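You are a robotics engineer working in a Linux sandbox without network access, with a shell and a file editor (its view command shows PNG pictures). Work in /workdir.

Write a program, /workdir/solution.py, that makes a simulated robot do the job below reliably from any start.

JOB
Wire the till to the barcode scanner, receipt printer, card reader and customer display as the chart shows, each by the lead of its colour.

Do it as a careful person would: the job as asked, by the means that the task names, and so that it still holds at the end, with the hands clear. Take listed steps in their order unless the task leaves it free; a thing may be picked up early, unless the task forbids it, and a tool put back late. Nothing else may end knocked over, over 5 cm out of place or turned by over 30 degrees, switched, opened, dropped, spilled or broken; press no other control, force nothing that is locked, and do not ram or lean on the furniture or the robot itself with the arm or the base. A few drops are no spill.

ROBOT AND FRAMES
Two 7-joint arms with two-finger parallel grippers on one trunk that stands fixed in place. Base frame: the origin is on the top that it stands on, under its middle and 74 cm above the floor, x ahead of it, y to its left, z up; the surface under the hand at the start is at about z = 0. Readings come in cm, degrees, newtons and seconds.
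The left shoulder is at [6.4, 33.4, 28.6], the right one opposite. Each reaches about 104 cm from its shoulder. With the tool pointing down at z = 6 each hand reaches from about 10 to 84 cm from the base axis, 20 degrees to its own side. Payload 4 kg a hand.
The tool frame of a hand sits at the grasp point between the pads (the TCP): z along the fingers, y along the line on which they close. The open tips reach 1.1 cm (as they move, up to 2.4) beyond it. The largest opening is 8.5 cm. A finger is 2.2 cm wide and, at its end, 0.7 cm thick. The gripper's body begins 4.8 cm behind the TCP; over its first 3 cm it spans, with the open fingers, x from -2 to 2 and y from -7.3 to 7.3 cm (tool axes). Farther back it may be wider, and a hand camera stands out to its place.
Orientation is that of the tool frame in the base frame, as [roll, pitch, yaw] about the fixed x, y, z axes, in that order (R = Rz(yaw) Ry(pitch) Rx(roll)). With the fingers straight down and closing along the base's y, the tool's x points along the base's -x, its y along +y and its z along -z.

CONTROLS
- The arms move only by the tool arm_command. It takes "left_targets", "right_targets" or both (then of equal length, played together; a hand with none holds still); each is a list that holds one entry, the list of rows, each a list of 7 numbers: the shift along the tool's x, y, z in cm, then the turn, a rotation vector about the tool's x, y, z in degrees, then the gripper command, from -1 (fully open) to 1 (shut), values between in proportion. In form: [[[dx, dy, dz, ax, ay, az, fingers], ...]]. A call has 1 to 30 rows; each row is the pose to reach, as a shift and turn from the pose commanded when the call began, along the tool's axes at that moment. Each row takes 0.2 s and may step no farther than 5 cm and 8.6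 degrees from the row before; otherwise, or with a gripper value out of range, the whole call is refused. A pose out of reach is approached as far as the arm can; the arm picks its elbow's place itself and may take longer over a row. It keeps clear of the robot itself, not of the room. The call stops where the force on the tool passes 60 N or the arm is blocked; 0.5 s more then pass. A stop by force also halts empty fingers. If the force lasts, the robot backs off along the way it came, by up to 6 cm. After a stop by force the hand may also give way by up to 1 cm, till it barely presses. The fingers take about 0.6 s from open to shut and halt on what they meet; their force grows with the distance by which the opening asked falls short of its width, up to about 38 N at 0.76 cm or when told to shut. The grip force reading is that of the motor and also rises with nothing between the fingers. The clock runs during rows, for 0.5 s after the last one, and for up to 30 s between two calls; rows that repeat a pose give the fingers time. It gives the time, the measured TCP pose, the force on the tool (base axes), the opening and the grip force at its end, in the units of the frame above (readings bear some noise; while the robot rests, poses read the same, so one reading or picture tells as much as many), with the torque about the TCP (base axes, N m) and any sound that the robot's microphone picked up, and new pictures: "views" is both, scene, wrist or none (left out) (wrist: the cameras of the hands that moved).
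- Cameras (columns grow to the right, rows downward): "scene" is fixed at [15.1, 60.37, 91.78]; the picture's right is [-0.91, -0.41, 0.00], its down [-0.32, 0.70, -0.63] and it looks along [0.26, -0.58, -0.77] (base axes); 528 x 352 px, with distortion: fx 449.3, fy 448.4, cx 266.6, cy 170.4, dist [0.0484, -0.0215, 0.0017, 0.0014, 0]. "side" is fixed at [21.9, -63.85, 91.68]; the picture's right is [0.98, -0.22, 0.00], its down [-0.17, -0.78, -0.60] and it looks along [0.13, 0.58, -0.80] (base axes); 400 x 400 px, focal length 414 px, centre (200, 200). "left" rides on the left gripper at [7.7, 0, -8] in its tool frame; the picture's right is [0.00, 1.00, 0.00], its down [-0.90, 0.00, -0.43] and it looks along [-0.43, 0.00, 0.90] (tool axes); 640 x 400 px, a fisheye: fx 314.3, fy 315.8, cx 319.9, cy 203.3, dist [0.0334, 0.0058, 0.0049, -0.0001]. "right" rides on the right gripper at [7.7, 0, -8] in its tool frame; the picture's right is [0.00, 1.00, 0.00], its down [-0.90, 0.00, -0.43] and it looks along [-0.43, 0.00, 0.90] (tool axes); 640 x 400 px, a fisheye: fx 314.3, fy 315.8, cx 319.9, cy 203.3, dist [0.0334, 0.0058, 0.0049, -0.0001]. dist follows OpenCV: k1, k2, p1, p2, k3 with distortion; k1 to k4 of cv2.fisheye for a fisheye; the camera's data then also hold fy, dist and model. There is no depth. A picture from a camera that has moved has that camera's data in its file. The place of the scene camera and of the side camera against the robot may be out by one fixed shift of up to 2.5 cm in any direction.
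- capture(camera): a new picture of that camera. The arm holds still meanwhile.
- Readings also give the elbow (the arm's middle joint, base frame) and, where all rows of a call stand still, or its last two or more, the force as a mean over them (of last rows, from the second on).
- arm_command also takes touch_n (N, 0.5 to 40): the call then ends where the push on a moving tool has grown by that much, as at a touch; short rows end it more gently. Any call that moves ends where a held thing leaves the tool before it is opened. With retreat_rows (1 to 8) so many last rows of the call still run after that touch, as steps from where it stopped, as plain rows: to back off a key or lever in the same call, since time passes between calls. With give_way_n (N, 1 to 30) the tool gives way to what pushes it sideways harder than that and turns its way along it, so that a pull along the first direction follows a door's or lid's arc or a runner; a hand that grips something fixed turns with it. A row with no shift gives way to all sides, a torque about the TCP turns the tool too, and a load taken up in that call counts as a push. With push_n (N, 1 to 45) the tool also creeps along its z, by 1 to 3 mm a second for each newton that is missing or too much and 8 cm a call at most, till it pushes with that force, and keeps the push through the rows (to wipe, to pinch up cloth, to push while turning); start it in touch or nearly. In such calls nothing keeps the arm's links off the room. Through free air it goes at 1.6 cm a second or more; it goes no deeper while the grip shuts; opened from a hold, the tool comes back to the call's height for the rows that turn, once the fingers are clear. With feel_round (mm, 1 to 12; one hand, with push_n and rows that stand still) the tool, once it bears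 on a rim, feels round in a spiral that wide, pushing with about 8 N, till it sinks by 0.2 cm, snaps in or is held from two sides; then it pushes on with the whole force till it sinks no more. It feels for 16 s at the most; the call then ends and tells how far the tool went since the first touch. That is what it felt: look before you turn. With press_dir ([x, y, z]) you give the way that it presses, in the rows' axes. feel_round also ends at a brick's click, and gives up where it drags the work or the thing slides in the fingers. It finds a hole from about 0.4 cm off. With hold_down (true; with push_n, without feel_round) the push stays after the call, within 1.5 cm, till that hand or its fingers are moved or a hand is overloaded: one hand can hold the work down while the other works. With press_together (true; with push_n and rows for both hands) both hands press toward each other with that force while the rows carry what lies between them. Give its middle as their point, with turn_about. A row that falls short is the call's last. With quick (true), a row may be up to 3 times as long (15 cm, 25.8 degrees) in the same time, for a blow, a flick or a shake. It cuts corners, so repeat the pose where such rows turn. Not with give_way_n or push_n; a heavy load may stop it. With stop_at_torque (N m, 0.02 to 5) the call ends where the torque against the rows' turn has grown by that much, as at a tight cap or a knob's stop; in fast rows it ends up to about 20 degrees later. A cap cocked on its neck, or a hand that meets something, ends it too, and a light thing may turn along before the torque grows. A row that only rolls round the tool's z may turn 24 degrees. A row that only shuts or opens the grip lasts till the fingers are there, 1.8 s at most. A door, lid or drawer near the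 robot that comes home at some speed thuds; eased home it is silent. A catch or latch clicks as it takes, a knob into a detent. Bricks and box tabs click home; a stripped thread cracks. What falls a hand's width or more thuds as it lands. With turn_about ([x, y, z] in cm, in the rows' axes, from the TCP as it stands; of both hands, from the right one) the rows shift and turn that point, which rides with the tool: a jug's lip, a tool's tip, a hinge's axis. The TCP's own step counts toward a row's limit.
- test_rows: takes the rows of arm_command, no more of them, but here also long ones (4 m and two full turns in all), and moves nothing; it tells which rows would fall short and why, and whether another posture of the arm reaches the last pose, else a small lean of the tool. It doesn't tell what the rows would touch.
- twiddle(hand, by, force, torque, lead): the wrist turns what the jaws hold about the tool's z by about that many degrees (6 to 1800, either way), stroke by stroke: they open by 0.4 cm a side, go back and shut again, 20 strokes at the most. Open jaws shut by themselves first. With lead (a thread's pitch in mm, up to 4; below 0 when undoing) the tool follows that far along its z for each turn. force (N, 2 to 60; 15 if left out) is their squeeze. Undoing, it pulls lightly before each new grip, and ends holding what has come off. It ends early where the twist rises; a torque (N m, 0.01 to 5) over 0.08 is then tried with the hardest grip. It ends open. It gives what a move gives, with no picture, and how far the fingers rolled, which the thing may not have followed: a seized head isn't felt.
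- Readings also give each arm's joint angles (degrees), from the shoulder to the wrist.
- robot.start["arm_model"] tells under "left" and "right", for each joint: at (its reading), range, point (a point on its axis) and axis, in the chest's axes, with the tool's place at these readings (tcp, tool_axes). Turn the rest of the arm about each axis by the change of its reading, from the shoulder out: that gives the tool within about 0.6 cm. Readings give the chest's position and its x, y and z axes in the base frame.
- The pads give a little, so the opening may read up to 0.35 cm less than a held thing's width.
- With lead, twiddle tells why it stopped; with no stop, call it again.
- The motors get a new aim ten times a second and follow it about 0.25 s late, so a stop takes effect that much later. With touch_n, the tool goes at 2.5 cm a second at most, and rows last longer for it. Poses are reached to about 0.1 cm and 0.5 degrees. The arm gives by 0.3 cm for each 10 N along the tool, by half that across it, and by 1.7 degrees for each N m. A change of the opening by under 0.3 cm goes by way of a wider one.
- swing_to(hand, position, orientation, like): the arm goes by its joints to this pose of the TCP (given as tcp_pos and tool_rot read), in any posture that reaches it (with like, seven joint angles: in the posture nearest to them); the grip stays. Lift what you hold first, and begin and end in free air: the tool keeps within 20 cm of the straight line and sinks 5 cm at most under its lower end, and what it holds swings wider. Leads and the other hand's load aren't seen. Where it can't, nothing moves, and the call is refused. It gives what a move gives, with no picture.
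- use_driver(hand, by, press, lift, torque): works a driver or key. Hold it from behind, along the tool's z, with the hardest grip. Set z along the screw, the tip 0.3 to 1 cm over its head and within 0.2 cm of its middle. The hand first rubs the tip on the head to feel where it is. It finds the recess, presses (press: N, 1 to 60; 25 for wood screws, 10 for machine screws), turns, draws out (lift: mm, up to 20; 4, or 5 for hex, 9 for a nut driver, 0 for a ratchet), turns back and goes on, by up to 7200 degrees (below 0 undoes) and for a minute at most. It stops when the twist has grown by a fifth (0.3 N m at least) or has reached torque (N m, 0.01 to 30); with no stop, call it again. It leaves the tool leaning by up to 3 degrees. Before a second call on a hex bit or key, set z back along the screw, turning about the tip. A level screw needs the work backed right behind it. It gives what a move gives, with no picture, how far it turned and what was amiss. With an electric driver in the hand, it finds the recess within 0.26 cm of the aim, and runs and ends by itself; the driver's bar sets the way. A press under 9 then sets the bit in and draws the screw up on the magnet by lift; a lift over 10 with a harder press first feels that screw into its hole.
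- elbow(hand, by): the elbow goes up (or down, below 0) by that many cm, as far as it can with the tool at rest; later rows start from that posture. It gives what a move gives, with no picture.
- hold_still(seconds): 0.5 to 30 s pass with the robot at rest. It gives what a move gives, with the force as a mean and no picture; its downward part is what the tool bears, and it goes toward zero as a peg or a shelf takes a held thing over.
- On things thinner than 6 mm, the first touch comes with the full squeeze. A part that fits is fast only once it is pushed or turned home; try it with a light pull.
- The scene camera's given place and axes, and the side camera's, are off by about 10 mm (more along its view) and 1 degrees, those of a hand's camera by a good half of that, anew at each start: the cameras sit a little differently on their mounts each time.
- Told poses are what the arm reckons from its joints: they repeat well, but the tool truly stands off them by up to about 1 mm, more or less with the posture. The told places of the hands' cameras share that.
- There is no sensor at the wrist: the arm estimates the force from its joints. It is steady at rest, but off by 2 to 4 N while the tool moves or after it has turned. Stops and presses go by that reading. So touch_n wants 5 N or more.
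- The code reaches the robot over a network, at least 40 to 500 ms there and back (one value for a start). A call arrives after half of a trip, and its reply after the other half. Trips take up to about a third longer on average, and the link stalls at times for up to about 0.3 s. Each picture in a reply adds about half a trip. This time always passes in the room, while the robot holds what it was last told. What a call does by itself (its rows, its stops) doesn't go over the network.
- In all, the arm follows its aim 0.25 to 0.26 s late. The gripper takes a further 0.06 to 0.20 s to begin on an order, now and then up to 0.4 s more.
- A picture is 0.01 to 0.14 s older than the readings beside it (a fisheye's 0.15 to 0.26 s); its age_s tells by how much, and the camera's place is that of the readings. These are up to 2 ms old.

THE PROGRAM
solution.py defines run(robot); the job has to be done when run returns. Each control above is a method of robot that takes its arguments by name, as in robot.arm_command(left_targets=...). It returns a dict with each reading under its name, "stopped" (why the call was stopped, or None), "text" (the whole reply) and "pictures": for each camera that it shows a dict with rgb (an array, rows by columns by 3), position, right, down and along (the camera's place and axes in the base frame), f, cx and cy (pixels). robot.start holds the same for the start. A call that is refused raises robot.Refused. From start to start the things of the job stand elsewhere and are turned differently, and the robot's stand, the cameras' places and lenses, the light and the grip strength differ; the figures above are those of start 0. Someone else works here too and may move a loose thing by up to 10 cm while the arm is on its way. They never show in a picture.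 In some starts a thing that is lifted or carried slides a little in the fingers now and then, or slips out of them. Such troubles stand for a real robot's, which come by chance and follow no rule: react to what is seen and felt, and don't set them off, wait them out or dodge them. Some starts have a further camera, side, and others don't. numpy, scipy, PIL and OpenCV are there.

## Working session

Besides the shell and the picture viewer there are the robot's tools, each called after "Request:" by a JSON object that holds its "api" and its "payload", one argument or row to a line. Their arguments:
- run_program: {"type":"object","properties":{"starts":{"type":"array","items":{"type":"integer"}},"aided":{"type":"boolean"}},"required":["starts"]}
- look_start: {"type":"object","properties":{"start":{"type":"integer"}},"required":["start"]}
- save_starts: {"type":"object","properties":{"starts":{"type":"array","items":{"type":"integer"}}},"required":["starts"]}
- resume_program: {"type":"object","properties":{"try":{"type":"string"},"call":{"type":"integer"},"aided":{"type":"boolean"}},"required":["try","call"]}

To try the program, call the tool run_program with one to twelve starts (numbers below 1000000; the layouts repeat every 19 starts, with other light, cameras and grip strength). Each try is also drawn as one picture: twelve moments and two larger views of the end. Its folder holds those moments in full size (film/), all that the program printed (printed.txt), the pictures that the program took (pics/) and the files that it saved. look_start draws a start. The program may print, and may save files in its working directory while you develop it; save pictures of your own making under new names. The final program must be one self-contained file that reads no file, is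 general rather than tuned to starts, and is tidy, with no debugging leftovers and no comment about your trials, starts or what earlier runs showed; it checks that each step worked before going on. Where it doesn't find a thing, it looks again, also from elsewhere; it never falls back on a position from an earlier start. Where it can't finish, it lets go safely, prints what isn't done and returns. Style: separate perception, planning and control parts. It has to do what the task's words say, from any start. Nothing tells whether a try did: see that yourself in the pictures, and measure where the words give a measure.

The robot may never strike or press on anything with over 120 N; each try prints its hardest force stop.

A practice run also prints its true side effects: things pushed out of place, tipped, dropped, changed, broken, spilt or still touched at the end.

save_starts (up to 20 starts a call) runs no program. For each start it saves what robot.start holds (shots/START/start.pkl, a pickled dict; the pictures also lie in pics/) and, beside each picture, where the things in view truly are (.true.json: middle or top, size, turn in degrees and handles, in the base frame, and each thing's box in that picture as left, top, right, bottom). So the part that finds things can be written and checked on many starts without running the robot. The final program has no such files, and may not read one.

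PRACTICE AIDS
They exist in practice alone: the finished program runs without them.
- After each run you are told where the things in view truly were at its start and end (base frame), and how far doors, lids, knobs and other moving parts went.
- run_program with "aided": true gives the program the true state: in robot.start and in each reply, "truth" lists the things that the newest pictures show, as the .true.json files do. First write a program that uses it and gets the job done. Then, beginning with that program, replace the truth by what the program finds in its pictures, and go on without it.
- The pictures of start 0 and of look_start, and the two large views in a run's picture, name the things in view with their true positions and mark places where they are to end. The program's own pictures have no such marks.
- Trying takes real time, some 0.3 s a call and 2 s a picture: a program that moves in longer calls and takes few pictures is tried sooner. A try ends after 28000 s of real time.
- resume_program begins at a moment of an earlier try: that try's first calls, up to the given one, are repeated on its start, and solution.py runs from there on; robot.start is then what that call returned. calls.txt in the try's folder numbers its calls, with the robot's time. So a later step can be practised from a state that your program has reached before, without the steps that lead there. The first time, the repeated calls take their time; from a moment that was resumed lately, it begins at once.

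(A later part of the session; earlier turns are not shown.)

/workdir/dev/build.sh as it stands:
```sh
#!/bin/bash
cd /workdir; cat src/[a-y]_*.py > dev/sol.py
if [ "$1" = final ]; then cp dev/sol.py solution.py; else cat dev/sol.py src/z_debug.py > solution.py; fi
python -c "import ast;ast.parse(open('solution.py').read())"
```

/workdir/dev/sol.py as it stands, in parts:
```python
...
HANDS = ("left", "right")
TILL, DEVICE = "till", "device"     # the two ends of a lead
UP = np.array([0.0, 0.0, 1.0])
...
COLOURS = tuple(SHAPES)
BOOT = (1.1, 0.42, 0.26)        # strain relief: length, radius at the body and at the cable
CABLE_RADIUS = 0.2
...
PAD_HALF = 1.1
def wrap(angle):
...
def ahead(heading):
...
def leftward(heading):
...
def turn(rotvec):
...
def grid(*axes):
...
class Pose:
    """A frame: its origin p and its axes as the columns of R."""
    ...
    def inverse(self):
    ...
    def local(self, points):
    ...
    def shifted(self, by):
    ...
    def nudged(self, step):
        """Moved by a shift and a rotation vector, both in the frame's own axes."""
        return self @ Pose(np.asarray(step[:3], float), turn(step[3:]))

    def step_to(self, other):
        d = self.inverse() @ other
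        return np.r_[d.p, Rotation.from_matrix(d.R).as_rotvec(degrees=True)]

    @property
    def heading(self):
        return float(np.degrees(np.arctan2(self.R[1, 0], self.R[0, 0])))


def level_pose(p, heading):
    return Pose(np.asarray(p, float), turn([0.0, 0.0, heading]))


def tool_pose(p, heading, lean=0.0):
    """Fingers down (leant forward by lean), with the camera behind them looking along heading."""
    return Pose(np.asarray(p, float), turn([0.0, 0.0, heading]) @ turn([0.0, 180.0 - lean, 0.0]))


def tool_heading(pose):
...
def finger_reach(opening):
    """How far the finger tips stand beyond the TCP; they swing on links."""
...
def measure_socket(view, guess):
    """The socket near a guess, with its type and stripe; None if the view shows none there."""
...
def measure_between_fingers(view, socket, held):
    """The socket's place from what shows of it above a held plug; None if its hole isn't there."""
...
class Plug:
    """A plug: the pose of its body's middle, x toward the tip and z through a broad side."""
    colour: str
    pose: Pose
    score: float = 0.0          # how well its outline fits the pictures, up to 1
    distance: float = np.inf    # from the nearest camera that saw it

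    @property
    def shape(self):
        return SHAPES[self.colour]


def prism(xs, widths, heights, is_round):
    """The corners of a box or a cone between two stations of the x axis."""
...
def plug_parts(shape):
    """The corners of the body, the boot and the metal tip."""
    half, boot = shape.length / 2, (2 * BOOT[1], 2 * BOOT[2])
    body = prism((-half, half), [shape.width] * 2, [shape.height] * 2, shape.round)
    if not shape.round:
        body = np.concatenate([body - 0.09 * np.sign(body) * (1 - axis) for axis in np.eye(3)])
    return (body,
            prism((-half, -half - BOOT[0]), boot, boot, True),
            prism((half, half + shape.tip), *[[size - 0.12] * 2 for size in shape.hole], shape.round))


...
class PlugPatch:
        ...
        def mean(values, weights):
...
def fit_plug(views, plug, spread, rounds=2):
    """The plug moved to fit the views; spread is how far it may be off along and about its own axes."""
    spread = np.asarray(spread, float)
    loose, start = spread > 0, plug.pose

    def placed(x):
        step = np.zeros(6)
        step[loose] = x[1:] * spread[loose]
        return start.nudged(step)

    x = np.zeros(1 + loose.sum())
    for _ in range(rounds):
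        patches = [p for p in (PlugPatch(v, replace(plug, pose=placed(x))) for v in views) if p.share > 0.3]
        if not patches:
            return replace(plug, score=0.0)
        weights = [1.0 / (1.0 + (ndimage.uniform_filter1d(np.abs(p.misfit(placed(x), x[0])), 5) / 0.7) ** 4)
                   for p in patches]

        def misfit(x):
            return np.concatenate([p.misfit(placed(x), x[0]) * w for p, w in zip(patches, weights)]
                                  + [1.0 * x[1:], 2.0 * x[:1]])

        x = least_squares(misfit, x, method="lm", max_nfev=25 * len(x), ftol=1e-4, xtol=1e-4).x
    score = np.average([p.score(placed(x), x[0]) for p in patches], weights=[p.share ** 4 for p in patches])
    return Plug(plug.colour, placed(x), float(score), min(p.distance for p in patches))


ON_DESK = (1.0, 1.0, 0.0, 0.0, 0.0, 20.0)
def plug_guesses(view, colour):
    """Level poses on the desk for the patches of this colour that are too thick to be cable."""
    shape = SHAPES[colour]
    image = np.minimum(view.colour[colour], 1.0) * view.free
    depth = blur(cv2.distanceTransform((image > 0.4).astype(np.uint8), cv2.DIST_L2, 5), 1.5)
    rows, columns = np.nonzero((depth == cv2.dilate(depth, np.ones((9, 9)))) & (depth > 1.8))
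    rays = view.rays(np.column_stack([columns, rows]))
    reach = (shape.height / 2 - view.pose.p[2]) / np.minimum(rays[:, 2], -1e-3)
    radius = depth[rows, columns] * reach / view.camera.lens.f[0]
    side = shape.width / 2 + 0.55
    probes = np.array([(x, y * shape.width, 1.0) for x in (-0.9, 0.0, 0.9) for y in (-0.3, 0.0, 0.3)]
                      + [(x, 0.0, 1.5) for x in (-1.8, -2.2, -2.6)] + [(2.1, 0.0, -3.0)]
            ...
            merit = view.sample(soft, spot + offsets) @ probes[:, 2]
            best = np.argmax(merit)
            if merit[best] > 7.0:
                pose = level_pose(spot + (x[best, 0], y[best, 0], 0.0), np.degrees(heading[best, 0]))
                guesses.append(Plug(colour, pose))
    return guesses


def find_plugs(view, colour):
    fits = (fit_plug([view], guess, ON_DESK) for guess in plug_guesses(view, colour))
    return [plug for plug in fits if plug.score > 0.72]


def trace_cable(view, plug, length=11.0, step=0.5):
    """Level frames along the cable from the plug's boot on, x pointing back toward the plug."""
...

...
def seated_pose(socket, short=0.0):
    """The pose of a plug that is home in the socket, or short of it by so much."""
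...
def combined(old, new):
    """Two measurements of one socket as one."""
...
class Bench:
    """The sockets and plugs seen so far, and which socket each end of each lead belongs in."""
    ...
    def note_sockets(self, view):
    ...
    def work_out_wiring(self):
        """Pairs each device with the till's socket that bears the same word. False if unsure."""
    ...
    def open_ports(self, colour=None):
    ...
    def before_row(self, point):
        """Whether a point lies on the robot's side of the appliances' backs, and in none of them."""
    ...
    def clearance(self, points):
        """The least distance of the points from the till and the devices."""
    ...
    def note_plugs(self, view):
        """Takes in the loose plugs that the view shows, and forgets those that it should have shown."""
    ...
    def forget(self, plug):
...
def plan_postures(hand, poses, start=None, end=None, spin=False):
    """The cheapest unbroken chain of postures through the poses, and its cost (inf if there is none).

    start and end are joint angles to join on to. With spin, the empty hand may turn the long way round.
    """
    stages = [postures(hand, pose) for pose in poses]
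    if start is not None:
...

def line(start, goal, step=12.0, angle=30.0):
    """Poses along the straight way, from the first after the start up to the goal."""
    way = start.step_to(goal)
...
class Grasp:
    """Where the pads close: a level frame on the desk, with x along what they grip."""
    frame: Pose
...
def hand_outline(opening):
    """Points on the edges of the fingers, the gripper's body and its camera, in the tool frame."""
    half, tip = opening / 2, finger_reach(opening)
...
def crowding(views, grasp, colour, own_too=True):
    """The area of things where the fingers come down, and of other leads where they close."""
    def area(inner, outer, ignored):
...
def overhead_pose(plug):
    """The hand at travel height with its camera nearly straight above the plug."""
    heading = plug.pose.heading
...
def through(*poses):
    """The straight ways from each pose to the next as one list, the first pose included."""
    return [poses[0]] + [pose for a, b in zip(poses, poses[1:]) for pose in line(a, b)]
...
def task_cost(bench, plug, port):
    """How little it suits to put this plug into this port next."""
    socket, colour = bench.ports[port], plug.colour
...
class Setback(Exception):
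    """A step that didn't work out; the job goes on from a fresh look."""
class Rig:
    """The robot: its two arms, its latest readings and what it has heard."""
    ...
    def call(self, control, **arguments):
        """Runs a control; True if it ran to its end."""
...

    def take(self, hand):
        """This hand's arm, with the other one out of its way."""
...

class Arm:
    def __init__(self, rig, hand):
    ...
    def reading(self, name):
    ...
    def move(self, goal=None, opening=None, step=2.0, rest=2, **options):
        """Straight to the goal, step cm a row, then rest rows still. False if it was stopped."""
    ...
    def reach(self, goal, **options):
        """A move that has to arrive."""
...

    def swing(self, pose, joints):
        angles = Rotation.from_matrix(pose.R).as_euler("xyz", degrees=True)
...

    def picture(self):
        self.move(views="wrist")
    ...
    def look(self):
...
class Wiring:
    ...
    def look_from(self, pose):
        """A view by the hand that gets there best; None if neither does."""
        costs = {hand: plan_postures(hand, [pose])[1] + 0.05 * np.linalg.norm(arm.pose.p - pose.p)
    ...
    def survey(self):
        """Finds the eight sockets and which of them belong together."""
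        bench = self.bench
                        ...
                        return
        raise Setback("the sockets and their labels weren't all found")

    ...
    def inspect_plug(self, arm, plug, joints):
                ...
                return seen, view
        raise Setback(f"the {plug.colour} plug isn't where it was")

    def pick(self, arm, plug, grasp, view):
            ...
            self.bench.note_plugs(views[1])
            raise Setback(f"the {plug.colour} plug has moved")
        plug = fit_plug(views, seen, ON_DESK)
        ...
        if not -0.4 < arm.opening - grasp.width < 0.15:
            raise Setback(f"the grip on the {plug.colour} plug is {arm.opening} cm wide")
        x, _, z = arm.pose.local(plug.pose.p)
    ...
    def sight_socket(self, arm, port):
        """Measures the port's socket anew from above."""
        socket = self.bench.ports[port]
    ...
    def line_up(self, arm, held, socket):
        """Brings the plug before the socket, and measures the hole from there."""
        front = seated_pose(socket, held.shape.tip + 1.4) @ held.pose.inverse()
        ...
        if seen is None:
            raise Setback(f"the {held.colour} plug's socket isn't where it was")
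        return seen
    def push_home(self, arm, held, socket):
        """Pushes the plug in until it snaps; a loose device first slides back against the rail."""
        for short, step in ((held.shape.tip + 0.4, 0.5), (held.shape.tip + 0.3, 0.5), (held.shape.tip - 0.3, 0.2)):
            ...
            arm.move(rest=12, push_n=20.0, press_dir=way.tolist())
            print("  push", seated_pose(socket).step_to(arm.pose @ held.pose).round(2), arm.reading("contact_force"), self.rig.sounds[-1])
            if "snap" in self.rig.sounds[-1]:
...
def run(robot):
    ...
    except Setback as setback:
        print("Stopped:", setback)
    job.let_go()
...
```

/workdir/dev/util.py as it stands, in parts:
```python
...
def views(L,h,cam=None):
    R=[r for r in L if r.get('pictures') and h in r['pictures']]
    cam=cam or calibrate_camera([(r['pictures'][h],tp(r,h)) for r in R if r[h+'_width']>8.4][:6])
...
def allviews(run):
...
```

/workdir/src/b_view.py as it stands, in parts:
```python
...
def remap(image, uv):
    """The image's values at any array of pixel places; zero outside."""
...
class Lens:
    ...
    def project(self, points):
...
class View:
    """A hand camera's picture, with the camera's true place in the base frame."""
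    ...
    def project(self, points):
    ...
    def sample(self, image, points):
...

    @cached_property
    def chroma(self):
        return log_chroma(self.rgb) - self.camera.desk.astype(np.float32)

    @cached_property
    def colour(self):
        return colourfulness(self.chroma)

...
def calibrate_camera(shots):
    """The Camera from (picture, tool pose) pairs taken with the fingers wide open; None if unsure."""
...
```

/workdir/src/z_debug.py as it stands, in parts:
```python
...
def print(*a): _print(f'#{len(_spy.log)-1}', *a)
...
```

View /tmp/b.png

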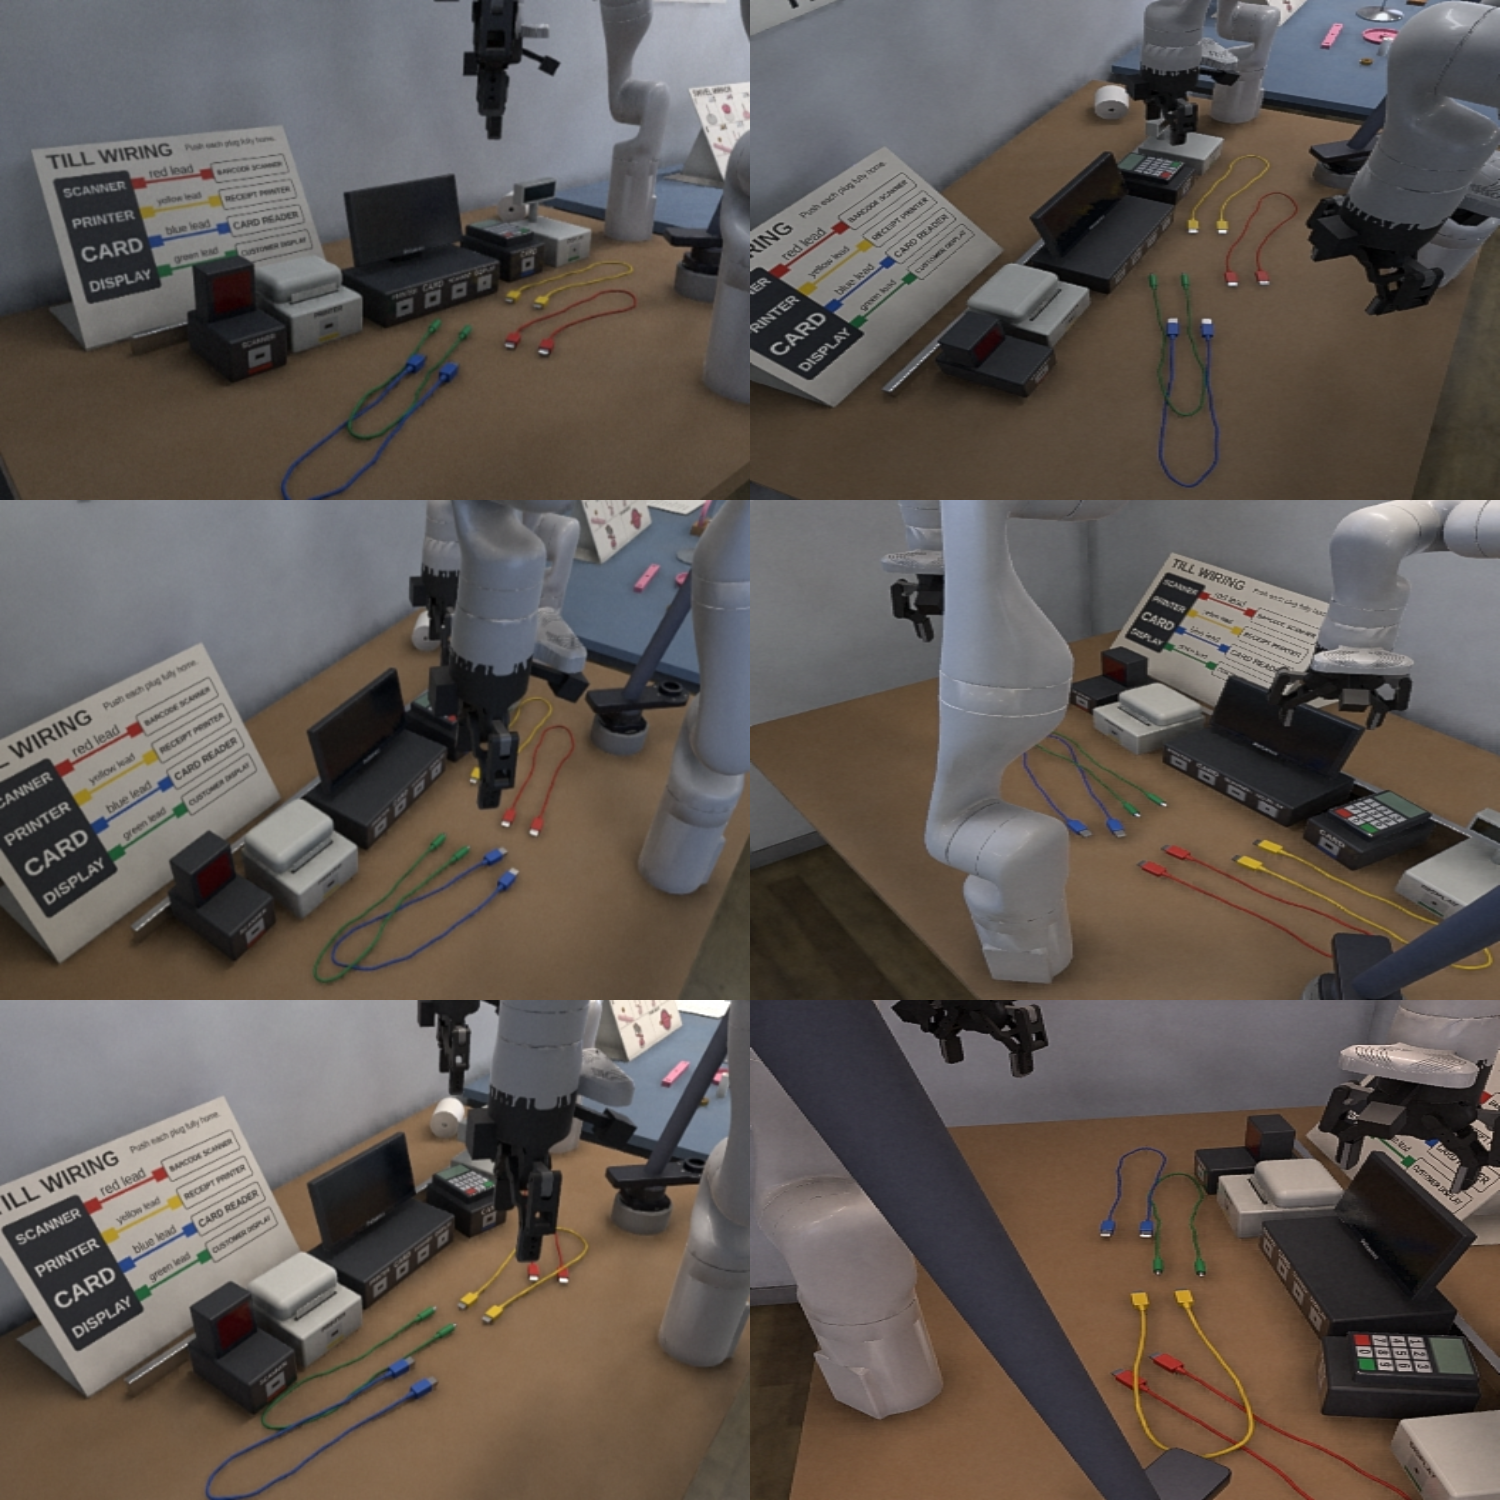

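```bash
cd /workdir; cat > src/f_kinematics.py <<'E'

# ======================================================================================
# Planning: postures of the arms
# ======================================================================================

SIDE = {"left": 1.0, "right": -1.0}
SHOULDER = np.array([6.0, 33.0, 28.6])
UPPER_ARM, FOREARM, WRIST_TO_TCP = 42.08, 31.43, 30.95
JOINT_LOW = np.array([-175.0, -126.0, -175.0, 2.0, -175.0, -117.0, -175.0])
JOINT_HIGH = np.array([175.0, 126.0, 175.0, 145.0, 175.0, 117.0, 175.0])
SWIVELS = np.arange(-50.0, 71.0, 5.0)       # of the elbow about the line from shoulder to wrist; + is outward
PARK, HUB = np.array([27.0, 45.0, 30.0]), np.array([34.0, 18.0, 34.0])      # for the left hand


def on_side(hand, point):
    return np.asarray(point, float) * (1.0, SIDE[hand], 1.0)


def other_hand(hand):
    return HANDS[1 - HANDS.index(hand)]


def mirrored(joints, bend):
    """The same posture with a bending joint folded the other way and its neighbours turned round."""
    joints = joints.copy()
    joints[:, bend] *= -1.0
    joints[:, [bend - 1, bend + 1]] += 180.0
    return wrap(joints)


def postures(hand, pose):
    """All joint angles that reach the pose, and for each a cost that grows near the joints' limits."""
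    side, shoulder = SIDE[hand], on_side(hand, SHOULDER)
    wrist = pose.p - WRIST_TO_TCP * pose.R[:, 2]
    span = np.linalg.norm(wrist - shoulder)
    if (not UPPER_ARM - FOREARM < span < UPPER_ARM + FOREARM
            or np.linalg.norm((pose.p - on_side(other_hand(hand), PARK))[:2]) < 20.0):
        return np.zeros((1, 7)), np.full(1, np.inf)
    axis = (wrist - shoulder) / span
    up = UP - axis[2] * axis
    up /= np.linalg.norm(up)
    along = (UPPER_ARM ** 2 - FOREARM ** 2 + span ** 2) / (2 * span)
    swivel = np.radians(SWIVELS)[:, None]
    elbow = shoulder + along * axis + np.sqrt(UPPER_ARM ** 2 - along ** 2) * (
        np.cos(swivel) * up + side * np.sin(swivel) * np.cross(up, axis))
    frame, angles = Rotation.identity(len(SWIVELS)), []
    for link in (elbow - shoulder, wrist - elbow, pose.R[:, 2]):
        x, y, z = frame.apply(link, inverse=True).T
        angles += [np.arctan2(y, x), np.arctan2(np.hypot(x, y), z)]
        frame = frame * Rotation.from_euler("ZY", np.column_stack(angles[-2:]))
    x, y, _ = frame.apply(-pose.R[:, 0], inverse=True).T
    joints = np.degrees(np.column_stack(angles + [np.arctan2(y, x)])) * (-side, 1, side, 1, side, 1, side)
    for bend in (1, 5):
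        joints = np.concatenate([joints, mirrored(joints, bend)])
    margin = np.minimum(joints - JOINT_LOW, JOINT_HIGH - joints) * (1, 1, 1, 2.5, 1, 1, 1)
    cost = np.sum(np.maximum(25.0 - margin, 0.0) ** 2, axis=1) / 100.0 + np.tile((SWIVELS - 10.0) ** 2 / 2500.0, 4)
    from_post = np.linalg.norm(np.linspace(elbow, wrist, 5)[..., :2], axis=-1).min(axis=0)
    allowed = (margin.min(axis=1) > 7.0) & np.tile((elbow[:, 2] > 32.0) & (from_post > 12.0), 4)
    return joints, np.where(allowed, cost, np.inf)


def plan_postures(hand, poses, start=None, near=None, end=None, spin=False):
    """The cheapest unbroken chain of postures through the poses, and its cost (inf if there is none).

    It joins on to the joint angles start and end, or else begins as close to near as is cheap.
    With spin, the hand may turn the long way round, as only an empty one can.
    """
    stages = [postures(hand, pose) for pose in poses]
    if start is not None:
        stages.insert(0, (np.array([start]), np.zeros(1)))
    if end is not None:
        stages[-1] = (np.array([end]), np.zeros(1))
    total, choices = stages[0][1], []
    if near is not None:
        total = total + 0.01 * np.abs(stages[0][0] - near).sum(axis=1)
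    for (before, _), (after, cost) in zip(stages, stages[1:]):
        change = np.abs(after[:, None] - before[None]) * (1, 1, 1, 1, 1, 1, 0.15 if spin else 1)
        totals = total + np.where(change.max(axis=2) < 60.0, np.sum(change ** 2, axis=2) / 2500.0, np.inf)
        choices.append(totals.argmin(axis=1))
        total = totals.min(axis=1) + cost
    picks = [total.argmin()]
    for choice in reversed(choices):
        picks.insert(0, choice[picks[0]])
    return [joints[pick] for (joints, _), pick in zip(stages, picks)][-len(poses):], float(total.min())


def line(start, goal):
    """Poses along the straight way, from the first after the start up to the goal."""
    way = start.step_to(goal)
    count = int(max(1, np.ceil(np.linalg.norm(way[:3]) / 12.0), np.ceil(np.linalg.norm(way[3:]) / 30.0)))
    return [start.nudged(way * k / count) for k in range(1, count + 1)]


def through(*poses):
    """The straight ways from each pose to the next as one list, the first pose included."""
    return [poses[0]] + [pose for a, b in zip(poses, poses[1:]) for pose in line(a, b)]


def at_height(pose, z):
    return pose.shifted((z - pose.p[2]) * UP)


@dataclass
class Assignment:
    """A hand for a route, and the posture to begin it in."""
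    hand: str
    joints: np.ndarray
    cost: float


def assign(route, now):
    """The hand that best follows the route, given both arms' joint angles now; None if neither can."""
    plans = {hand: plan_postures(hand, route, near=now[hand]) for hand in now}
    hand = min(plans, key=lambda h: plans[h][1])
    chain, cost = plans[hand]
    return Assignment(hand, chain[0], cost) if np.isfinite(cost) else None
E
cat > src/g_grasps.py <<'E'

# ======================================================================================
# Planning: grasps, routes and the order of work
# ======================================================================================

TRAVEL_HEIGHT = 18.0
STATIONS = (-0.35, -0.1, -0.7, -1.0, -1.3)      # of the pads along a plug that is to be plugged in
CROWDED = 0.12                                  # cm2 of other things that bar a grasp


@dataclass
class Grasp:
    """Where the pads close: a level frame on the desk, with x along what they grip."""
    frame: Pose
    width: float
    opening: float
    crowding: float = 0.0

    @property
    def tool(self):
        gap = 0.2 if self.width > 1.0 else 0.07
        return tool_pose(self.frame.p + (finger_reach(self.width) + gap) * UP, self.frame.heading)


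def footprint(plug, along=0.0):
    return level_pose(plug.pose.p * (1, 1, 0) + along * ahead(plug.pose.heading), plug.pose.heading)


def body_grasps(plug):
    """The grasps by which a plug can be plugged in, the best first."""
    width = plug.shape.width
    return [Grasp(footprint(plug, station), width, width + slack) for slack in (1.6, 1.1, 0.75) for station in STATIONS]


def handling_grasps(plug, cable):
    """All grasps by which a plug can be moved about: its body, its boot or cable, its tip."""
    shape = plug.shape
    rear = [Grasp(frame, 2 * CABLE_RADIUS, opening) for frame in cable for opening in (2.4, 1.6)]
    front = [Grasp(footprint(plug, station), shape.width, shape.width + 0.9) for station in (0.6, 1.2, 1.8)]
    return body_grasps(plug) + rear[:24] + front + rear[24:]


@cache
def hand_outline(opening):
    """Points on the edges of the fingers, the gripper's body and its camera, in the tool frame."""
    half, tip = opening / 2, finger_reach(opening)
    z, x, y = np.array([(-24.0, 4.6, 4.6), (-9.5, 4.0, 4.6), (-9.0, 2.0, 6.7), (-7.2, 2.0, max(6.7, half + 3.0)),
                        (tip - 5.1, 1.9, half + 3.15), (tip - 4.3, 1.4, half + 2.8), (tip - 3.3, 1.1, half + 1.5),
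                        (tip, 1.1, half + 0.75)]).T
    zs = np.r_[np.arange(z[0], -9.0, 2.0), np.arange(-9.0, tip, 0.5), tip]
    body = [np.column_stack([a * np.interp(zs, z, x), b * np.interp(zs, z, y), zs])
            for a, b in grid([-1, 1], [-1, -0.5, 0, 0.5, 1])]
    return np.concatenate(body + [grid([5.0, 7.5, 10.0], [-2.3, 0.0, 2.3], [-12.0, -9.0, -6.5])])


def room(bench, tool, opening):
    return bench.clearance(tool.carry(hand_outline(opening)))


def taken_area(views, frame, xs, ys, ignored=None):
    """How much of a patch of desk no view shows to be clear; the ignored colour counts as clear."""
    zs = np.arange(0.15, 2.6, 0.3)
    points = frame.carry(grid(np.arange(*xs, 0.2), np.arange(*ys, 0.12), zs))
    taken = np.ones(len(points), bool)
    for view in views:
        uv = view.project(points)
        thing = remap(view.things, uv) > 0.5
        if ignored is not None:
            thing &= remap(view.near_colour[ignored], uv) < 0.15
        taken &= thing | (remap(view.free, uv) < 0.99)
    return taken.reshape(-1, len(zs)).any(axis=1).sum() * 0.2 * 0.12


def crowding(views, grasp, colour):
    """The area of things where the fingers come down, and of other leads where they close."""
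    half, xs = grasp.opening / 2, (-PAD_HALF - 0.2, PAD_HALF + 0.21)
    inner = min(grasp.width / 2 + 0.25, half - 0.1) if grasp.width > 1.0 else 0.0
    return sum(taken_area(views, grasp.frame, xs, sorted(side * np.array(ys)), ignored)
               for side in (-1, 1) for ys, ignored in (((half - 0.05, half + 0.9), None), ((inner, half), colour)))


def rated(bench, views, grasps, colour):
    """Those of the grasps for which the hand has room, with their crowding."""
    for grasp in grasps:
        if room(bench, grasp.tool, grasp.opening) > 0.25:
            yield replace(grasp, crowding=crowding(views, grasp, colour))


def clear_grasp(bench, views, plug):
    """The best grasp for plugging in; None if the plug is hemmed in or a lead lies across it."""
    shape = plug.shape
    others = [view.sample(view.colour[c], plug.pose.carry(grid(np.arange(-1.0, shape.length / 2 + shape.tip, 0.1),
                                                               [0.0], [shape.height / 2]))).max()
              for c in COLOURS if c != plug.colour for view in views[:1]]
    if max(others) > 0.6:
        return None
    return next((g for g in rated(bench, views, body_grasps(plug), plug.colour) if g.crowding < CROWDED), None)


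def overhead_pose(plug):
    """The hand at travel height with its camera nearly straight above the plug."""
    return tool_pose(footprint(plug, 4.0).p + TRAVEL_HEIGHT * UP, plug.pose.heading)


def socket_view_pose(socket, aside=0.0, back=7.0, height=TRAVEL_HEIGHT, lean=15.0):
    """The hand before and above the socket, which it sees below its fingers."""
    spot = socket.p * (1, 1, 0) - back * ahead(socket.heading) + aside * leftward(socket.heading)
    return tool_pose(spot + height * UP, socket.heading, lean)


def plugging_route(plug, socket):
    """The tool's way from above the plug, down to it and on to the socket."""
    tool = body_grasps(plug)[0].tool
    home = seated_pose(socket) @ plug.pose.inverse() @ tool
    return through(overhead_pose(plug), tool, at_height(tool, 12.0), socket_view_pose(socket), home)


def task_cost(bench, plug, port, now):
    """How little it suits to put this plug into this port next."""
    socket, colour = bench.ports[port], plug.colour
    seat, task = seated_pose(socket), assign(plugging_route(plug, socket), now)
    cost = 0.1 * min(task.cost if task else np.inf, 40.0) + 0.05 * np.linalg.norm(plug.pose.p - socket.p)
    if not any(room(bench, grasp.tool, grasp.opening) > 0.25 for grasp in body_grasps(plug)):
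        cost += 4.0
    elif plug.view is not None and clear_grasp(bench, [plug.view], plug) is None:
        cost += 1.5
    if len(bench.open_ports(colour)) == 1:
        cost -= 10.0
    far_end = bench.ports[colour, DEVICE if port[1] == TILL else TILL]
    for other in bench.plugs:
        x, y, _ = seat.local(other.pose.p)
        if other.colour != colour:
            cost += np.exp(-(y / 3.0) ** 2 - (x / 12.0) ** 2)
        else:
            cost += 1.0 * (plug.pose.local(other.pose.p)[1] * seat.local(far_end.p)[1] < 0.0)
            cost -= 2.5 * (bench.clearance(other.pose.p[None]) < 7.0)
    return cost


def rated_spots(bench, views, plug, grasp, frames):
    """Places to which the grasp could take the plug, the clearest and nearest first: (frame, plug there)."""
    spots = []
    for frame in frames:
        there = replace(plug, pose=frame @ grasp.frame.inverse() @ plug.pose)
        space = min(room(bench, replace(grasp, frame=frame).tool, grasp.opening),
                    room(bench, body_grasps(there)[0].tool, 3.3) - 1.5)
        if space > 0.5 and bench.before_row(there.pose.p):
            taken = (taken_area(views, footprint(there), (-2.6, 2.8), (-2.4, 2.4), plug.colour)
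                     + taken_area(views, frame, (-1.4, 1.4), (-1.6, 1.6), plug.colour))
            spots.append((taken + 0.1 * np.linalg.norm(frame.p - grasp.frame.p), frame, there))
    return [(frame, there) for _, frame, there in sorted(spots, key=lambda spot: spot[0])]


def spots_before_till(bench):
    """Level frames all over the desk before the till, facing it."""
    centre = np.mean([bench.ports[colour, TILL].p for colour in COLOURS], axis=0) * (1, 1, 0)
    till = level_pose(centre, bench.ports[COLOURS[0], TILL].heading)
    return [till.nudged([x, y, 0, 0, 0, 0]) for x, y in grid(np.arange(-25.0, -8.0, 3.0), np.arange(-24.0, 25.0, 3.0))]


def shifting_route(plug, grasp, frame):
    """The tool's way to draw a plug out from under what lies on it, and to lay it down at the frame."""
    start, goal = grasp.tool, replace(grasp, frame=frame).tool
    draw = 3.0 if plug.pose.local(grasp.frame.p)[0] > 0.3 else -3.0
    lift = np.clip(0.35 * np.linalg.norm(goal.p - start.p), 2.0, 10.0) * UP
    return [start, start.shifted(draw * ahead(grasp.frame.heading) + 1.2 * UP), goal.shifted(lift), goal]


def plan_shift(bench, views, plug, socket, now):
    """How to move a plug to where it can be taken to its socket: (grasp, route, assignment) or None."""
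    grasps = rated(bench, views, handling_grasps(plug, trace_cable(views[0], plug)), plug.colour)
    for grasp in sorted(grasps, key=lambda g: max(g.crowding, CROWDED))[:8]:
        way = 1.0 if plug.pose.local(grasp.frame.p)[0] > 0.3 else -1.0
        nearby = [grasp.frame.nudged([way * x, y * x, 0, 0, 0, way * y * 30.0])
                  for x, y in grid(np.arange(4.0, 12.1, 1.0), np.arange(-0.75, 0.76, 0.25))]
        for frames in (nearby, spots_before_till(bench)):
            for frame, there in rated_spots(bench, views, plug, grasp, frames)[:6]:
                route = shifting_route(plug, grasp, frame)
                task = assign(through(at_height(route[0], TRAVEL_HEIGHT), *route), now)
                if task is not None and assign(plugging_route(there, socket), now) is not None:
                    return grasp, route, task
    return None


def plan_rake(bench, views, plug, now):
    """How to scrape a plug away from a front with the shut fingers: (route, assignment) or None."""
    socket = min(bench.ports.values(), key=lambda s: np.linalg.norm(s.p - plug.pose.p))
    inward, options = ahead(socket.heading), []
    spots = [(footprint(plug, x).p, r) for x, r in ((0.0, plug.shape.width / 2), (-2.5, BOOT[2]))]
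    spots += [(frame.p, CABLE_RADIUS) for frame in trace_cable(views[0], plug)[1:10:2]]
    for (rank, (spot, radius)), short in product(enumerate(spots), np.arange(0.0, 1.6, 0.15)):
        tips = spot + (radius + PAD_HALF + 0.25 - short) * inward + 0.3 * UP
        start = tool_pose(tips, socket.heading, 10.0).nudged([0, 0, -finger_reach(0.0), 0, 0, 0])
        if room(bench, start, 0.0) > 0.15:
            swept = taken_area(views, level_pose(spot, socket.heading), (-4.0, 2.8), (-1.0, 1.0), plug.colour)
            options.append((3.0 * short + 0.2 * rank + swept, start))
    pull = np.clip(8.0 - bench.clearance(plug.pose.p[None]), 3.0, 7.0)
    for _, start in sorted(options, key=lambda option: option[0])[:4]:
        route = [start, start.shifted(-pull * inward)]
        task = assign(through(at_height(start, TRAVEL_HEIGHT), *route), now)
        if task is not None:
            return route, task
    return None
E
python - <<'E'
s=open('src/h_arms.py').read()
a=s.index('    def take(self, hand):'); b=s.index('class Arm:')
s=s[:a]+'''    @property
    def joints(self):
        return {hand: arm.joints for hand, arm in self.arms.items()}

    def take(self, task, route):
        """The assigned arm, brought to the start of its route, with the other one out of the way."""
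        arm, idle = self.arms[task.hand], self.arms[other_hand(task.hand)]
        if min(SIDE[task.hand] * (pose.p[1] - idle.pose.p[1]) for pose in [arm.pose, *route]) < 32.0:
            idle.park()
        arm.travel(route[0], task.joints)
        return arm


'''+s[b:]
a=s.index('    def swing(self, pose'); b=s.index('    def picture(self)')
s=s[:a]+'''    def swing(self, poses, chain):
        """By the joints along planned postures, in as few swings as keep the tool near its way."""
        for pose, joints, following in zip(poses, chain, [*chain[1:], None]):
            if following is None or np.abs(following - self.joints)[:6].max() > 45.0:
                angles = Rotation.from_matrix(pose.R).as_euler("xyz", degrees=True)
                if not self.rig.call("swing_to", hand=self.hand, position=pose.p.tolist(),
                                     orientation=angles.tolist(), like=joints.tolist()):
                    raise Setback(f"the {self.hand} arm was stopped: {self.rig.reply['stopped']}")

    def carry(self, goal, then=None):
        """Takes what the hand holds to the goal, in a posture from which it can go on to then."""
        route = line(self.pose, goal) + [goal]
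        chain, cost = plan_postures(self.hand, route + (line(goal, then) if then else []), start=self.joints)
        if not np.isfinite(cost):
            raise Setback(f"the {self.hand} arm has no way to carry this")
        self.swing(route, chain[:len(route)])

    def rise(self, z=TRAVEL_HEIGHT):
        if self.pose.p[2] < z - 1.0:
            self.move(at_height(self.pose, z), step=4.0, rest=0)

    def travel(self, goal, joints=None):
        """Takes the empty hand to a goal at travel height or above; it changes posture at its hub."""
        self.rise()
        route = line(self.pose, goal) + [goal] * 2
        chain, cost = plan_postures(self.hand, route, start=self.joints, end=joints, spin=True)
        if not np.isfinite(cost):
            hub = tool_pose(on_side(self.hand, HUB), SIDE[self.hand] * 30.0)
            route = through(hub, goal)
            chain, cost = plan_postures(self.hand, route, near=self.joints, end=joints, spin=True)
            if not np.isfinite(cost):
                raise Setback(f"the {self.hand} hand can't get to {goal.p.round()}")
            self.move(replace(self.pose, p=hub.p), step=4.0, rest=0)
            self.swing(route[:1], chain[:1])
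        self.swing(route, chain)

    def park(self):
        """Out to its own side, turned whichever way is least trouble."""
        spot = on_side(self.hand, PARK)
        if np.linalg.norm(self.pose.p - spot) > 3.0:
            self.rise()
            goals = [tool_pose(spot, heading) for heading in range(0, 360, 45)]
            self.travel(min(goals, key=lambda g: plan_postures(self.hand, line(self.pose, g), start=self.joints)[1]))

'''+s[b:]
open('src/h_arms.py','w').write(s)
s=open('src/b_view.py').read()
s=s.replace('''    @cached_property
    def things(self):''','''    @cached_property
    def near_colour(self):
        """Each colour's map widened over its blurred fringe."""
        return {name: cv2.dilate(image, np.ones((3, 3))) for name, image in self.colour.items()}

    @cached_property
    def things(self):''')
open('src/b_view.py','w').write(s)
s=open('src/d_plugs.py').read()
s=s.replace("    distance: float = np.inf    # from the nearest camera that saw it\n","    view: View = None           # the first of those pictures\n")
s=s.replace("float(score), min(p.distance for p in patches))","float(score), views[0])")
s=s.replace("def trace_cable(view, plug, length=11.0, step=0.5)","def trace_cable(view, plug, length=20.0, step=0.5)")
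s=s.replace('''            best = np.argmax(merit)
            if merit[best] > 7.0:
                pose = level_pose(spot + (x[best, 0], y[best, 0], 0.0), np.degrees(heading[best, 0]))
                guesses.append(Plug(colour, pose))
''','''            first = np.argmax(merit)
            second = np.argmax(merit - 99.0 * (np.cos(heading[:, 0] - heading[first, 0]) > 0.0))
            for best in (first, second):
                if merit[best] > max(6.0, merit[first] - 3.5):
                    pose = level_pose(spot + (x[best, 0], y[best, 0], 0.0), np.degrees(heading[best, 0]))
                    guesses.append(Plug(colour, pose))
''')
s=s.replace("plug.score > 0.72","plug.score > 0.62")
s=s.replace('''            prism((-half, -half - BOOT[0]), boot, boot, True),''','''            prism((-half, -half - BOOT[0] - 0.5), boot, boot, True),''').replace("boot = shape.length / 2, (2 * BOOT[1], 2 * BOOT[2])","boot = shape.length / 2, (2 * BOOT[1], 2 * CABLE_RADIUS)")
open('src/d_plugs.py','w').write(s)
E
cat > src/i_job.py <<'E'

# ======================================================================================
# Control: the job
# ======================================================================================

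MOST_STEPS = 40


class Wiring:
    def __init__(self, robot):
        self.rig, self.bench = Rig(robot), Bench()
        self.failures = Counter()

    # ---- finding things ----

    def look_from(self, pose):
        """A view by the hand that gets there best; None if neither does."""
        task = assign([pose], self.rig.joints)
        return None if task is None else self.rig.take(task, [pose]).look()

    def first_look(self, arm):
        """Looks over the hand's half of the desk, and finds the camera's place from the fingers."""
        shots = [(self.rig.robot.start["pictures"][arm.hand], arm.pose)]
        for place in ((30.0, 22.0, 24.0), (26.0, 26.0, 20.0), (30.0, 18.0, 30.0)):
            arm.travel(tool_pose(on_side(arm.hand, place), 0.0, 8.0))
            shots.insert(0, (arm.picture(), arm.pose))
            arm.camera = calibrate_camera(shots)
            if arm.camera is not None:
                return View(shots[0][0], arm.camera, arm.opening)
        raise Setback(f"the {arm.hand} camera doesn't show its fingers clearly")

    def survey(self):
        """Finds the eight sockets and which of them belong together."""
        bench = self.bench
        for arm in sorted(self.rig.arms.values(), key=lambda arm: abs(arm.pose.p[1])):
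            view = self.first_look(arm)
            bench.note_sockets(view)
            bench.note_plugs(view)
        looked = []
        for _ in range(16):
            if bench.work_out_wiring():
                return
            looked.append(next_row_view(bench, looked))
            view = self.look_from(looked[-1])
            print("row view", looked[-1].p.round(), len(bench.sockets), view is not None)
            if view is not None:
                bench.note_sockets(view)
        raise Setback("the sockets and their labels weren't all found")

    def search_plugs(self, enough):
        """Looks over the desk before the row until enough() says so."""
        till = self.bench.ports[COLOURS[0], TILL]
        for aside, back in ((0, 14), (22, 14), (-22, 14), (10, 26), (-10, 26), (42, 14), (-42, 14), (8, 6), (-8, 6)):
            if enough():
                return
            view = self.look_from(socket_view_pose(till, aside, back, height=24.0, lean=-5.0))
            if view is not None:
                self.bench.note_plugs(view)

    def check_ports(self):
        """Looks at every plugged port, and reopens those whose plug isn't home."""
        pass

    # ---- taking a plug ----

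    def look_down_on(self, arm, plug):
        """The plug as the hand sees it now from above."""
        self.bench.note_plugs(arm.look())
        for seen in self.bench.plugs:
            way = plug.pose.step_to(seen.pose)
            if seen.colour == plug.colour and seen is not plug and np.linalg.norm(way[:3]) < 2.5 and abs(way[5]) < 25.0:
                return seen
        self.bench.forget(plug)
        raise Setback(f"the {plug.colour} plug isn't where it was")

    def close_on(self, arm, grasp):
        arm.reach(at_height(grasp.tool, 6.0), opening=grasp.opening, step=3.0)
        arm.reach(grasp.tool, step=0.5, touch_n=10.0)
        arm.move(opening=0.0, rest=1)

    def pick(self, arm, plug, grasp):
        """Grips the plug's body after a closer look; gives the plug in the tool frame."""
        arm.reach(at_height(grasp.tool, 8.5), opening=grasp.opening)
        views = [plug.view, arm.look()]
        seen = fit_plug(views[1:], plug, ON_DESK)
        if seen.score < 0.55 or np.linalg.norm(seen.pose.p - plug.pose.p) > 0.8:
            self.bench.note_plugs(views[1])
            raise Setback(f"the {plug.colour} plug has moved")
        plug = fit_plug(views, seen, ON_DESK)
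        lie = fit_plug(views, plug, (1.0, 1.0, 0.5, 0.0 if plug.shape.round else 20.0, 20.0, 20.0))
        grasp = clear_grasp(self.bench, views, plug) or grasp
        print("  lie", plug.pose.step_to(lie.pose).round(2), round(plug.score, 2), round(lie.score, 2), "crowd", round(grasp.crowding, 2), round(grasp.opening, 2), plug.pose.local(grasp.frame.p).round(2))
        self.close_on(arm, grasp)
        if not -0.4 < arm.opening - grasp.width < 0.15:
            raise Setback(f"the grip on the {plug.colour} plug is {arm.opening} cm wide")
        x, _, z = arm.pose.local(plug.pose.p)
        arm.look()
        return Plug(plug.colour, Pose(np.array([x, 0.0, z]), turn([0.0, 180.0, 0.0])))

    def free(self, plug, port):
        """Moves a plug that can't be taken to its socket from where it lies."""
        bench, views, now = self.bench, [plug.view], self.rig.joints
        cornered = not any(room(bench, grasp.tool, grasp.opening) > 0.25 for grasp in body_grasps(plug))
        rake = plan_rake(bench, views, plug, now) if cornered else None
        shift = None if rake else plan_shift(bench, views, plug, bench.ports[port], now)
        if rake:
            (start, end), task = rake
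            print("  rake", start.p.round(2), end.p.round(2), task.hand)
            arm = self.rig.take(task, [at_height(start, TRAVEL_HEIGHT), end])
            arm.reach(start.shifted(2.5 * UP), opening=0.0, step=3.0)
            arm.move(start, step=0.4, touch_n=6.0)
            arm.move(end, step=0.6, touch_n=15.0)
            arm.move(arm.pose.shifted(0.4 * (start.p - end.p) / np.linalg.norm(start.p - end.p)), rest=0)
            arm.move(at_height(arm.pose, 8.0), opening=0.5, rest=0)
        elif shift:
            grasp, route, task = shift
            print("  shift", plug.pose.step_to(grasp.frame).round(1), grasp.opening, round(grasp.crowding, 2), grasp.frame.p.round(1), route[-1].p.round(1), task.hand)
            arm = self.rig.take(task, [at_height(route[0], TRAVEL_HEIGHT), *route])
            self.close_on(arm, grasp)
            print("  width", arm.opening)
            if arm.opening < 0.1:
                raise Setback(f"the fingers missed the {plug.colour} lead")
            arm.reach(route[1], step=0.8, rest=0)
            arm.reach(route[2], step=1.5, rest=0)
            arm.move(route[3].shifted(0.1 * UP), step=0.6, touch_n=8.0)
            arm.move(opening=arm.opening + 1.2, rest=1)
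            plug = replace(plug, pose=route[3] @ route[0].inverse() @ plug.pose)
        else:
            raise Setback(f"there is no way to get at the {plug.colour} plug")
        view = self.look_from(overhead_pose(plug))
        if view is not None:
            bench.note_plugs(view)

    # ---- plugging in ----

    def sight_socket(self, arm, port):
        """Measures the port's socket anew from above."""
        socket = self.bench.ports[port]
        seen = measure_socket(arm.look(), socket)
        print("  sight", socket.p.round(2), round(socket.heading, 1), seen and (seen.p.round(2), round(seen.heading, 1), round(seen.error, 2)))
        if seen is not None and port[1] == DEVICE:
            self.bench.ports[port] = combined(socket, seen)

    def line_up(self, arm, held, socket):
        """Brings the plug before the socket, and measures the hole from there."""
        front = seated_pose(socket, held.shape.tip + 1.4) @ held.pose.inverse()
        arm.reach(front.nudged([0.0, 0.3 * arm.camera.true.p[1], 0.0, 0.0, 0.0, 0.0]), step=1.5)
        view = arm.look()
        seen = measure_between_fingers(view, socket, replace(held, pose=view.tool @ held.pose))
        print("  line up", seen and seated_pose(socket).step_to(seated_pose(seen)).round(2))
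        if seen is None:
            raise Setback(f"the {held.colour} plug's socket isn't where it was")
        return seen

    def push_home(self, arm, held, socket):
        """Pushes the plug in until it snaps; a loose device first slides back against the rail."""
        for short, step in ((held.shape.tip + 0.3, 0.5), (held.shape.tip - 0.3, 0.2)):
            arm.move(seated_pose(socket, short) @ held.pose.inverse(), step=step)
        way = arm.pose.R.T @ ahead(socket.heading)
        for _ in range(4):
            before = arm.pose
            arm.move(rest=8, push_n=20.0, press_dir=way.tolist())
            print("  push", seated_pose(socket).step_to(arm.pose @ held.pose).round(2), arm.reading("contact_force"), self.rig.sounds[-1])
            if "snap" in self.rig.sounds[-1]:
                return True
            if np.linalg.norm(arm.pose.p - before.p) < 0.15:
                break
        return False

    def plug_in(self, arm, held, port):
        bench, socket = self.bench, self.bench.ports[port]
        arm.reach(at_height(arm.pose, 12.0), step=2.0, rest=0)
        arm.carry(socket_view_pose(socket, 3.0), then=seated_pose(socket) @ held.pose.inverse())
        self.sight_socket(arm, port)
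        socket = bench.ports[port]
        arm.reach(seated_pose(socket, 3.5).shifted(5.0 * UP) @ held.pose.inverse(), step=3.0, rest=0)
        socket = self.line_up(arm, held, socket)
        if not self.push_home(arm, held, socket):
            arm.look()
            arm.move(arm.pose.shifted(-9.0 * ahead(socket.heading)), step=1.0)
            raise Setback("no snap")
        home = arm.pose @ held.pose
        bench.ports[port] = replace(socket, p=socket.p + ((home.p - seated_pose(socket).p) * (1, 1, 0)))
        bench.filled.add(port)
        arm.move(opening=held.shape.width + 1.2, rest=1)
        arm.move(arm.pose.shifted(6.0 * UP - 0.8 * ahead(socket.heading)), step=2.0, rest=0)
        arm.move(socket_view_pose(socket, 0.0, 9.0, 22.0, -8.0), step=4.0, rest=0)
        bench.note_plugs(arm.look())

    def connect(self, plug, port):
        """One step toward having this plug in this port."""
        route = plugging_route(plug, self.bench.ports[port])
        task = assign(route, self.rig.joints)
        print(port, plug.pose.p.round(1), round(plug.pose.heading), task and (task.hand, round(task.cost, 1), task.joints.round()))
        if task is None:
            view = self.look_from(overhead_pose(plug))
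            return self.free(plug if view is None else fit_plug([view], plug, ON_DESK), port)
        arm = self.rig.take(task, route)
        plug = self.look_down_on(arm, plug)
        grasp = clear_grasp(self.bench, [plug.view], plug)
        if grasp is None:
            return self.free(plug, port)
        held = self.pick(arm, plug, grasp)
        self.bench.forget(plug)
        self.plug_in(arm, held, port)

    def let_go(self):
        for arm in self.rig.arms.values():
            if arm.asked_opening == 0.0:
                if arm.opening > 0.15:
                    arm.move(at_height(arm.pose, 2.7), step=1.0, touch_n=8.0)
                arm.move(opening=arm.opening + 1.2, rest=1)
            arm.rise()

    def step(self):
        bench = self.bench

        def tasks():
            return [(plug, port) for plug in bench.plugs for port in bench.open_ports(plug.colour)]

        def all_known():
            return len(bench.plugs) >= len(bench.open_ports())

        self.search_plugs(all_known)
        if not tasks():
            raise Setback("no loose plug is in sight")
        plug, port = min(tasks(), key=lambda t: task_cost(bench, *t, self.rig.joints) + 3.0 * self.failures[t[1]])
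        try:
            self.connect(plug, port)
        except Setback:
            self.failures[port] += 1
            raise

    def work(self):
        self.survey()
        for port, s in self.bench.ports.items():
            print(port, s.p.round(2), round(s.heading, 1), round(s.error, 2))
        for _ in range(16):
            if not self.bench.open_ports():
                return
            try:
                self.step()
            except Setback as setback:
                print("  SETBACK", setback)
                self.let_go()
                if sum(self.failures.values()) > 4 or "no loose" in str(setback):
                    return


def next_row_view(bench, looked):
    """From where to look next along the row of appliances, as far as its line is known."""
    if not bench.sockets:
        return tool_pose((28.0, 0.0, 24.0), 35.0 * (len(looked) % 3 - 1), 10.0)
    best = min(bench.sockets, key=lambda s: s.error)
    row = replace(best, heading=float(np.median([s.heading for s in bench.sockets])))
    good = [seated_pose(row).local(s.p)[1] for s in bench.sockets if s.error < 0.12]
    known = [seated_pose(row).local(s.p)[1] for s in bench.sockets]
    before = [seated_pose(row).local(pose.p)[1] for pose in looked]

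    def need(aside):
        unseen = min([abs(aside - y) for y in good] + [12.0])
        beyond = max(aside - max(known), min(known) - aside, 0.0)
        return unseen - 0.7 * max(beyond - 10.0, 0.0) - sum(max(14.0 - abs(aside - y), 0.0) for y in before)

    return socket_view_pose(row, max(np.arange(-90.0, 91.0, 2.0), key=need), back=9.0)


def run(robot):
    job = Wiring(robot)
    try:
        job.work()
    except Setback as setback:
        print("Stopped:", setback)
    job.let_go()
    print("open:", job.bench.open_ports())
E
dev/build.sh; cat > dev/tplan.py <<'E'
from util import *
import sol
L,V=allviews(7); b=Bench()
for i,v in V.items():
    if i<=20: b.note_sockets(v)
print(b.work_out_wiring())
now={h:np.array(L[0][h+'_joint angles']) for h in HANDS}
for i,c in ((65,'green'),(214,'blue'),(214,'green')):
    b.filled={('green',TILL)} if i==65 else {('green',TILL),('red',TILL),('red',DEVICE),('yellow',TILL),('yellow',DEVICE)}
    b.plugs=[]; b.note_plugs(V[i]); print([(p.colour,p.pose.p.round(1),round(p.score,2)) for p in b.plugs])
    for p in b.plugs:
        if p.colour!=c: continue
        t=time.time(); g=clear_grasp(b,[p.view],p); s=plan_shift(b,[p.view],p,b.ports[c,DEVICE],now)
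        print(i,c,p.pose.p.round(1),g and g.opening,s and (p.pose.step_to(s[0].frame).round(1),s[0].crowding,s[1][-1].p.round(1),s[2]),time.time()-t, plan_rake(b,[p.view],p,now)[0][0].p)
E
python dev/tplan.py
```

```text
True
[('red', array([ 20.1, -20.8,   0.5]), 0.98), ('red', array([ 24.8, -22. ,   0.6]), 0.98), ('yellow', array([ 36.1, -13.3,   0.6]), 0.98), ('yellow', array([ 32. , -15.7,   0.6]), 0.97)]
[('blue', array([22.4,  2.6,  0.7]), 0.99), ('blue', array([27.1,  3.5,  0.7]), 0.83), ('green', array([32.7, -5.8,  0.6]), 0.88)]
214 blue [22.4  2.6  0.7] None (array([-3. , -0.1, -0.7,  0. ,  0. ,  6. ]), np.float64(0.6000000000000001), array([23.3, 10.3,  2.4]), Assignment(hand='right', joints=array([ 51.46272386,  23.95725802, -22.59379675, 103.36904504,
        11.00230544,  54.82792064,  29.27501007]), cost=4.239762485210292)) 0.6082828044891357 [23.0526827   5.08260815  2.58319471]
214 blue [27.1  3.5  0.7] None (array([-3. ,  0. , -0.7,  0. ,  0. , -3. ]), np.float64(0.07200000000000001), array([24.7, 10.2,  2.4]), Assignment(hand='right', joints=array([ 48.48687306,  26.93142576, -20.39698038,  98.11864715,
        10.86202933,  56.89476087,  28.40009596]), cost=3.9011697638481873)) 0.5974767208099365 [27.43753349  6.90963727  2.58319471]
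[('blue', array([22.4,  2.6,  0.7]), 0.99), ('blue', array([27.1,  3.5,  0.7]), 0.83), ('green', array([32.7, -5.8,  0.6]), 0.88)]
214 green [32.7 -5.8  0.6] None (array([-5.5,  0.1, -0.6,  0. ,  0. , -3. ]), np.float64(0.096), array([29.6,  7.9,  2.4]), Assignment(hand='left', joints=array([ 14.04058769,  35.32042852, -63.01301625, 103.44949605,
        35.11886681,  63.58063517, 152.47566991]), cost=4.362751520347664)) 0.7599999904632568 [30.59653368 -0.14125153  2.58319471]
```

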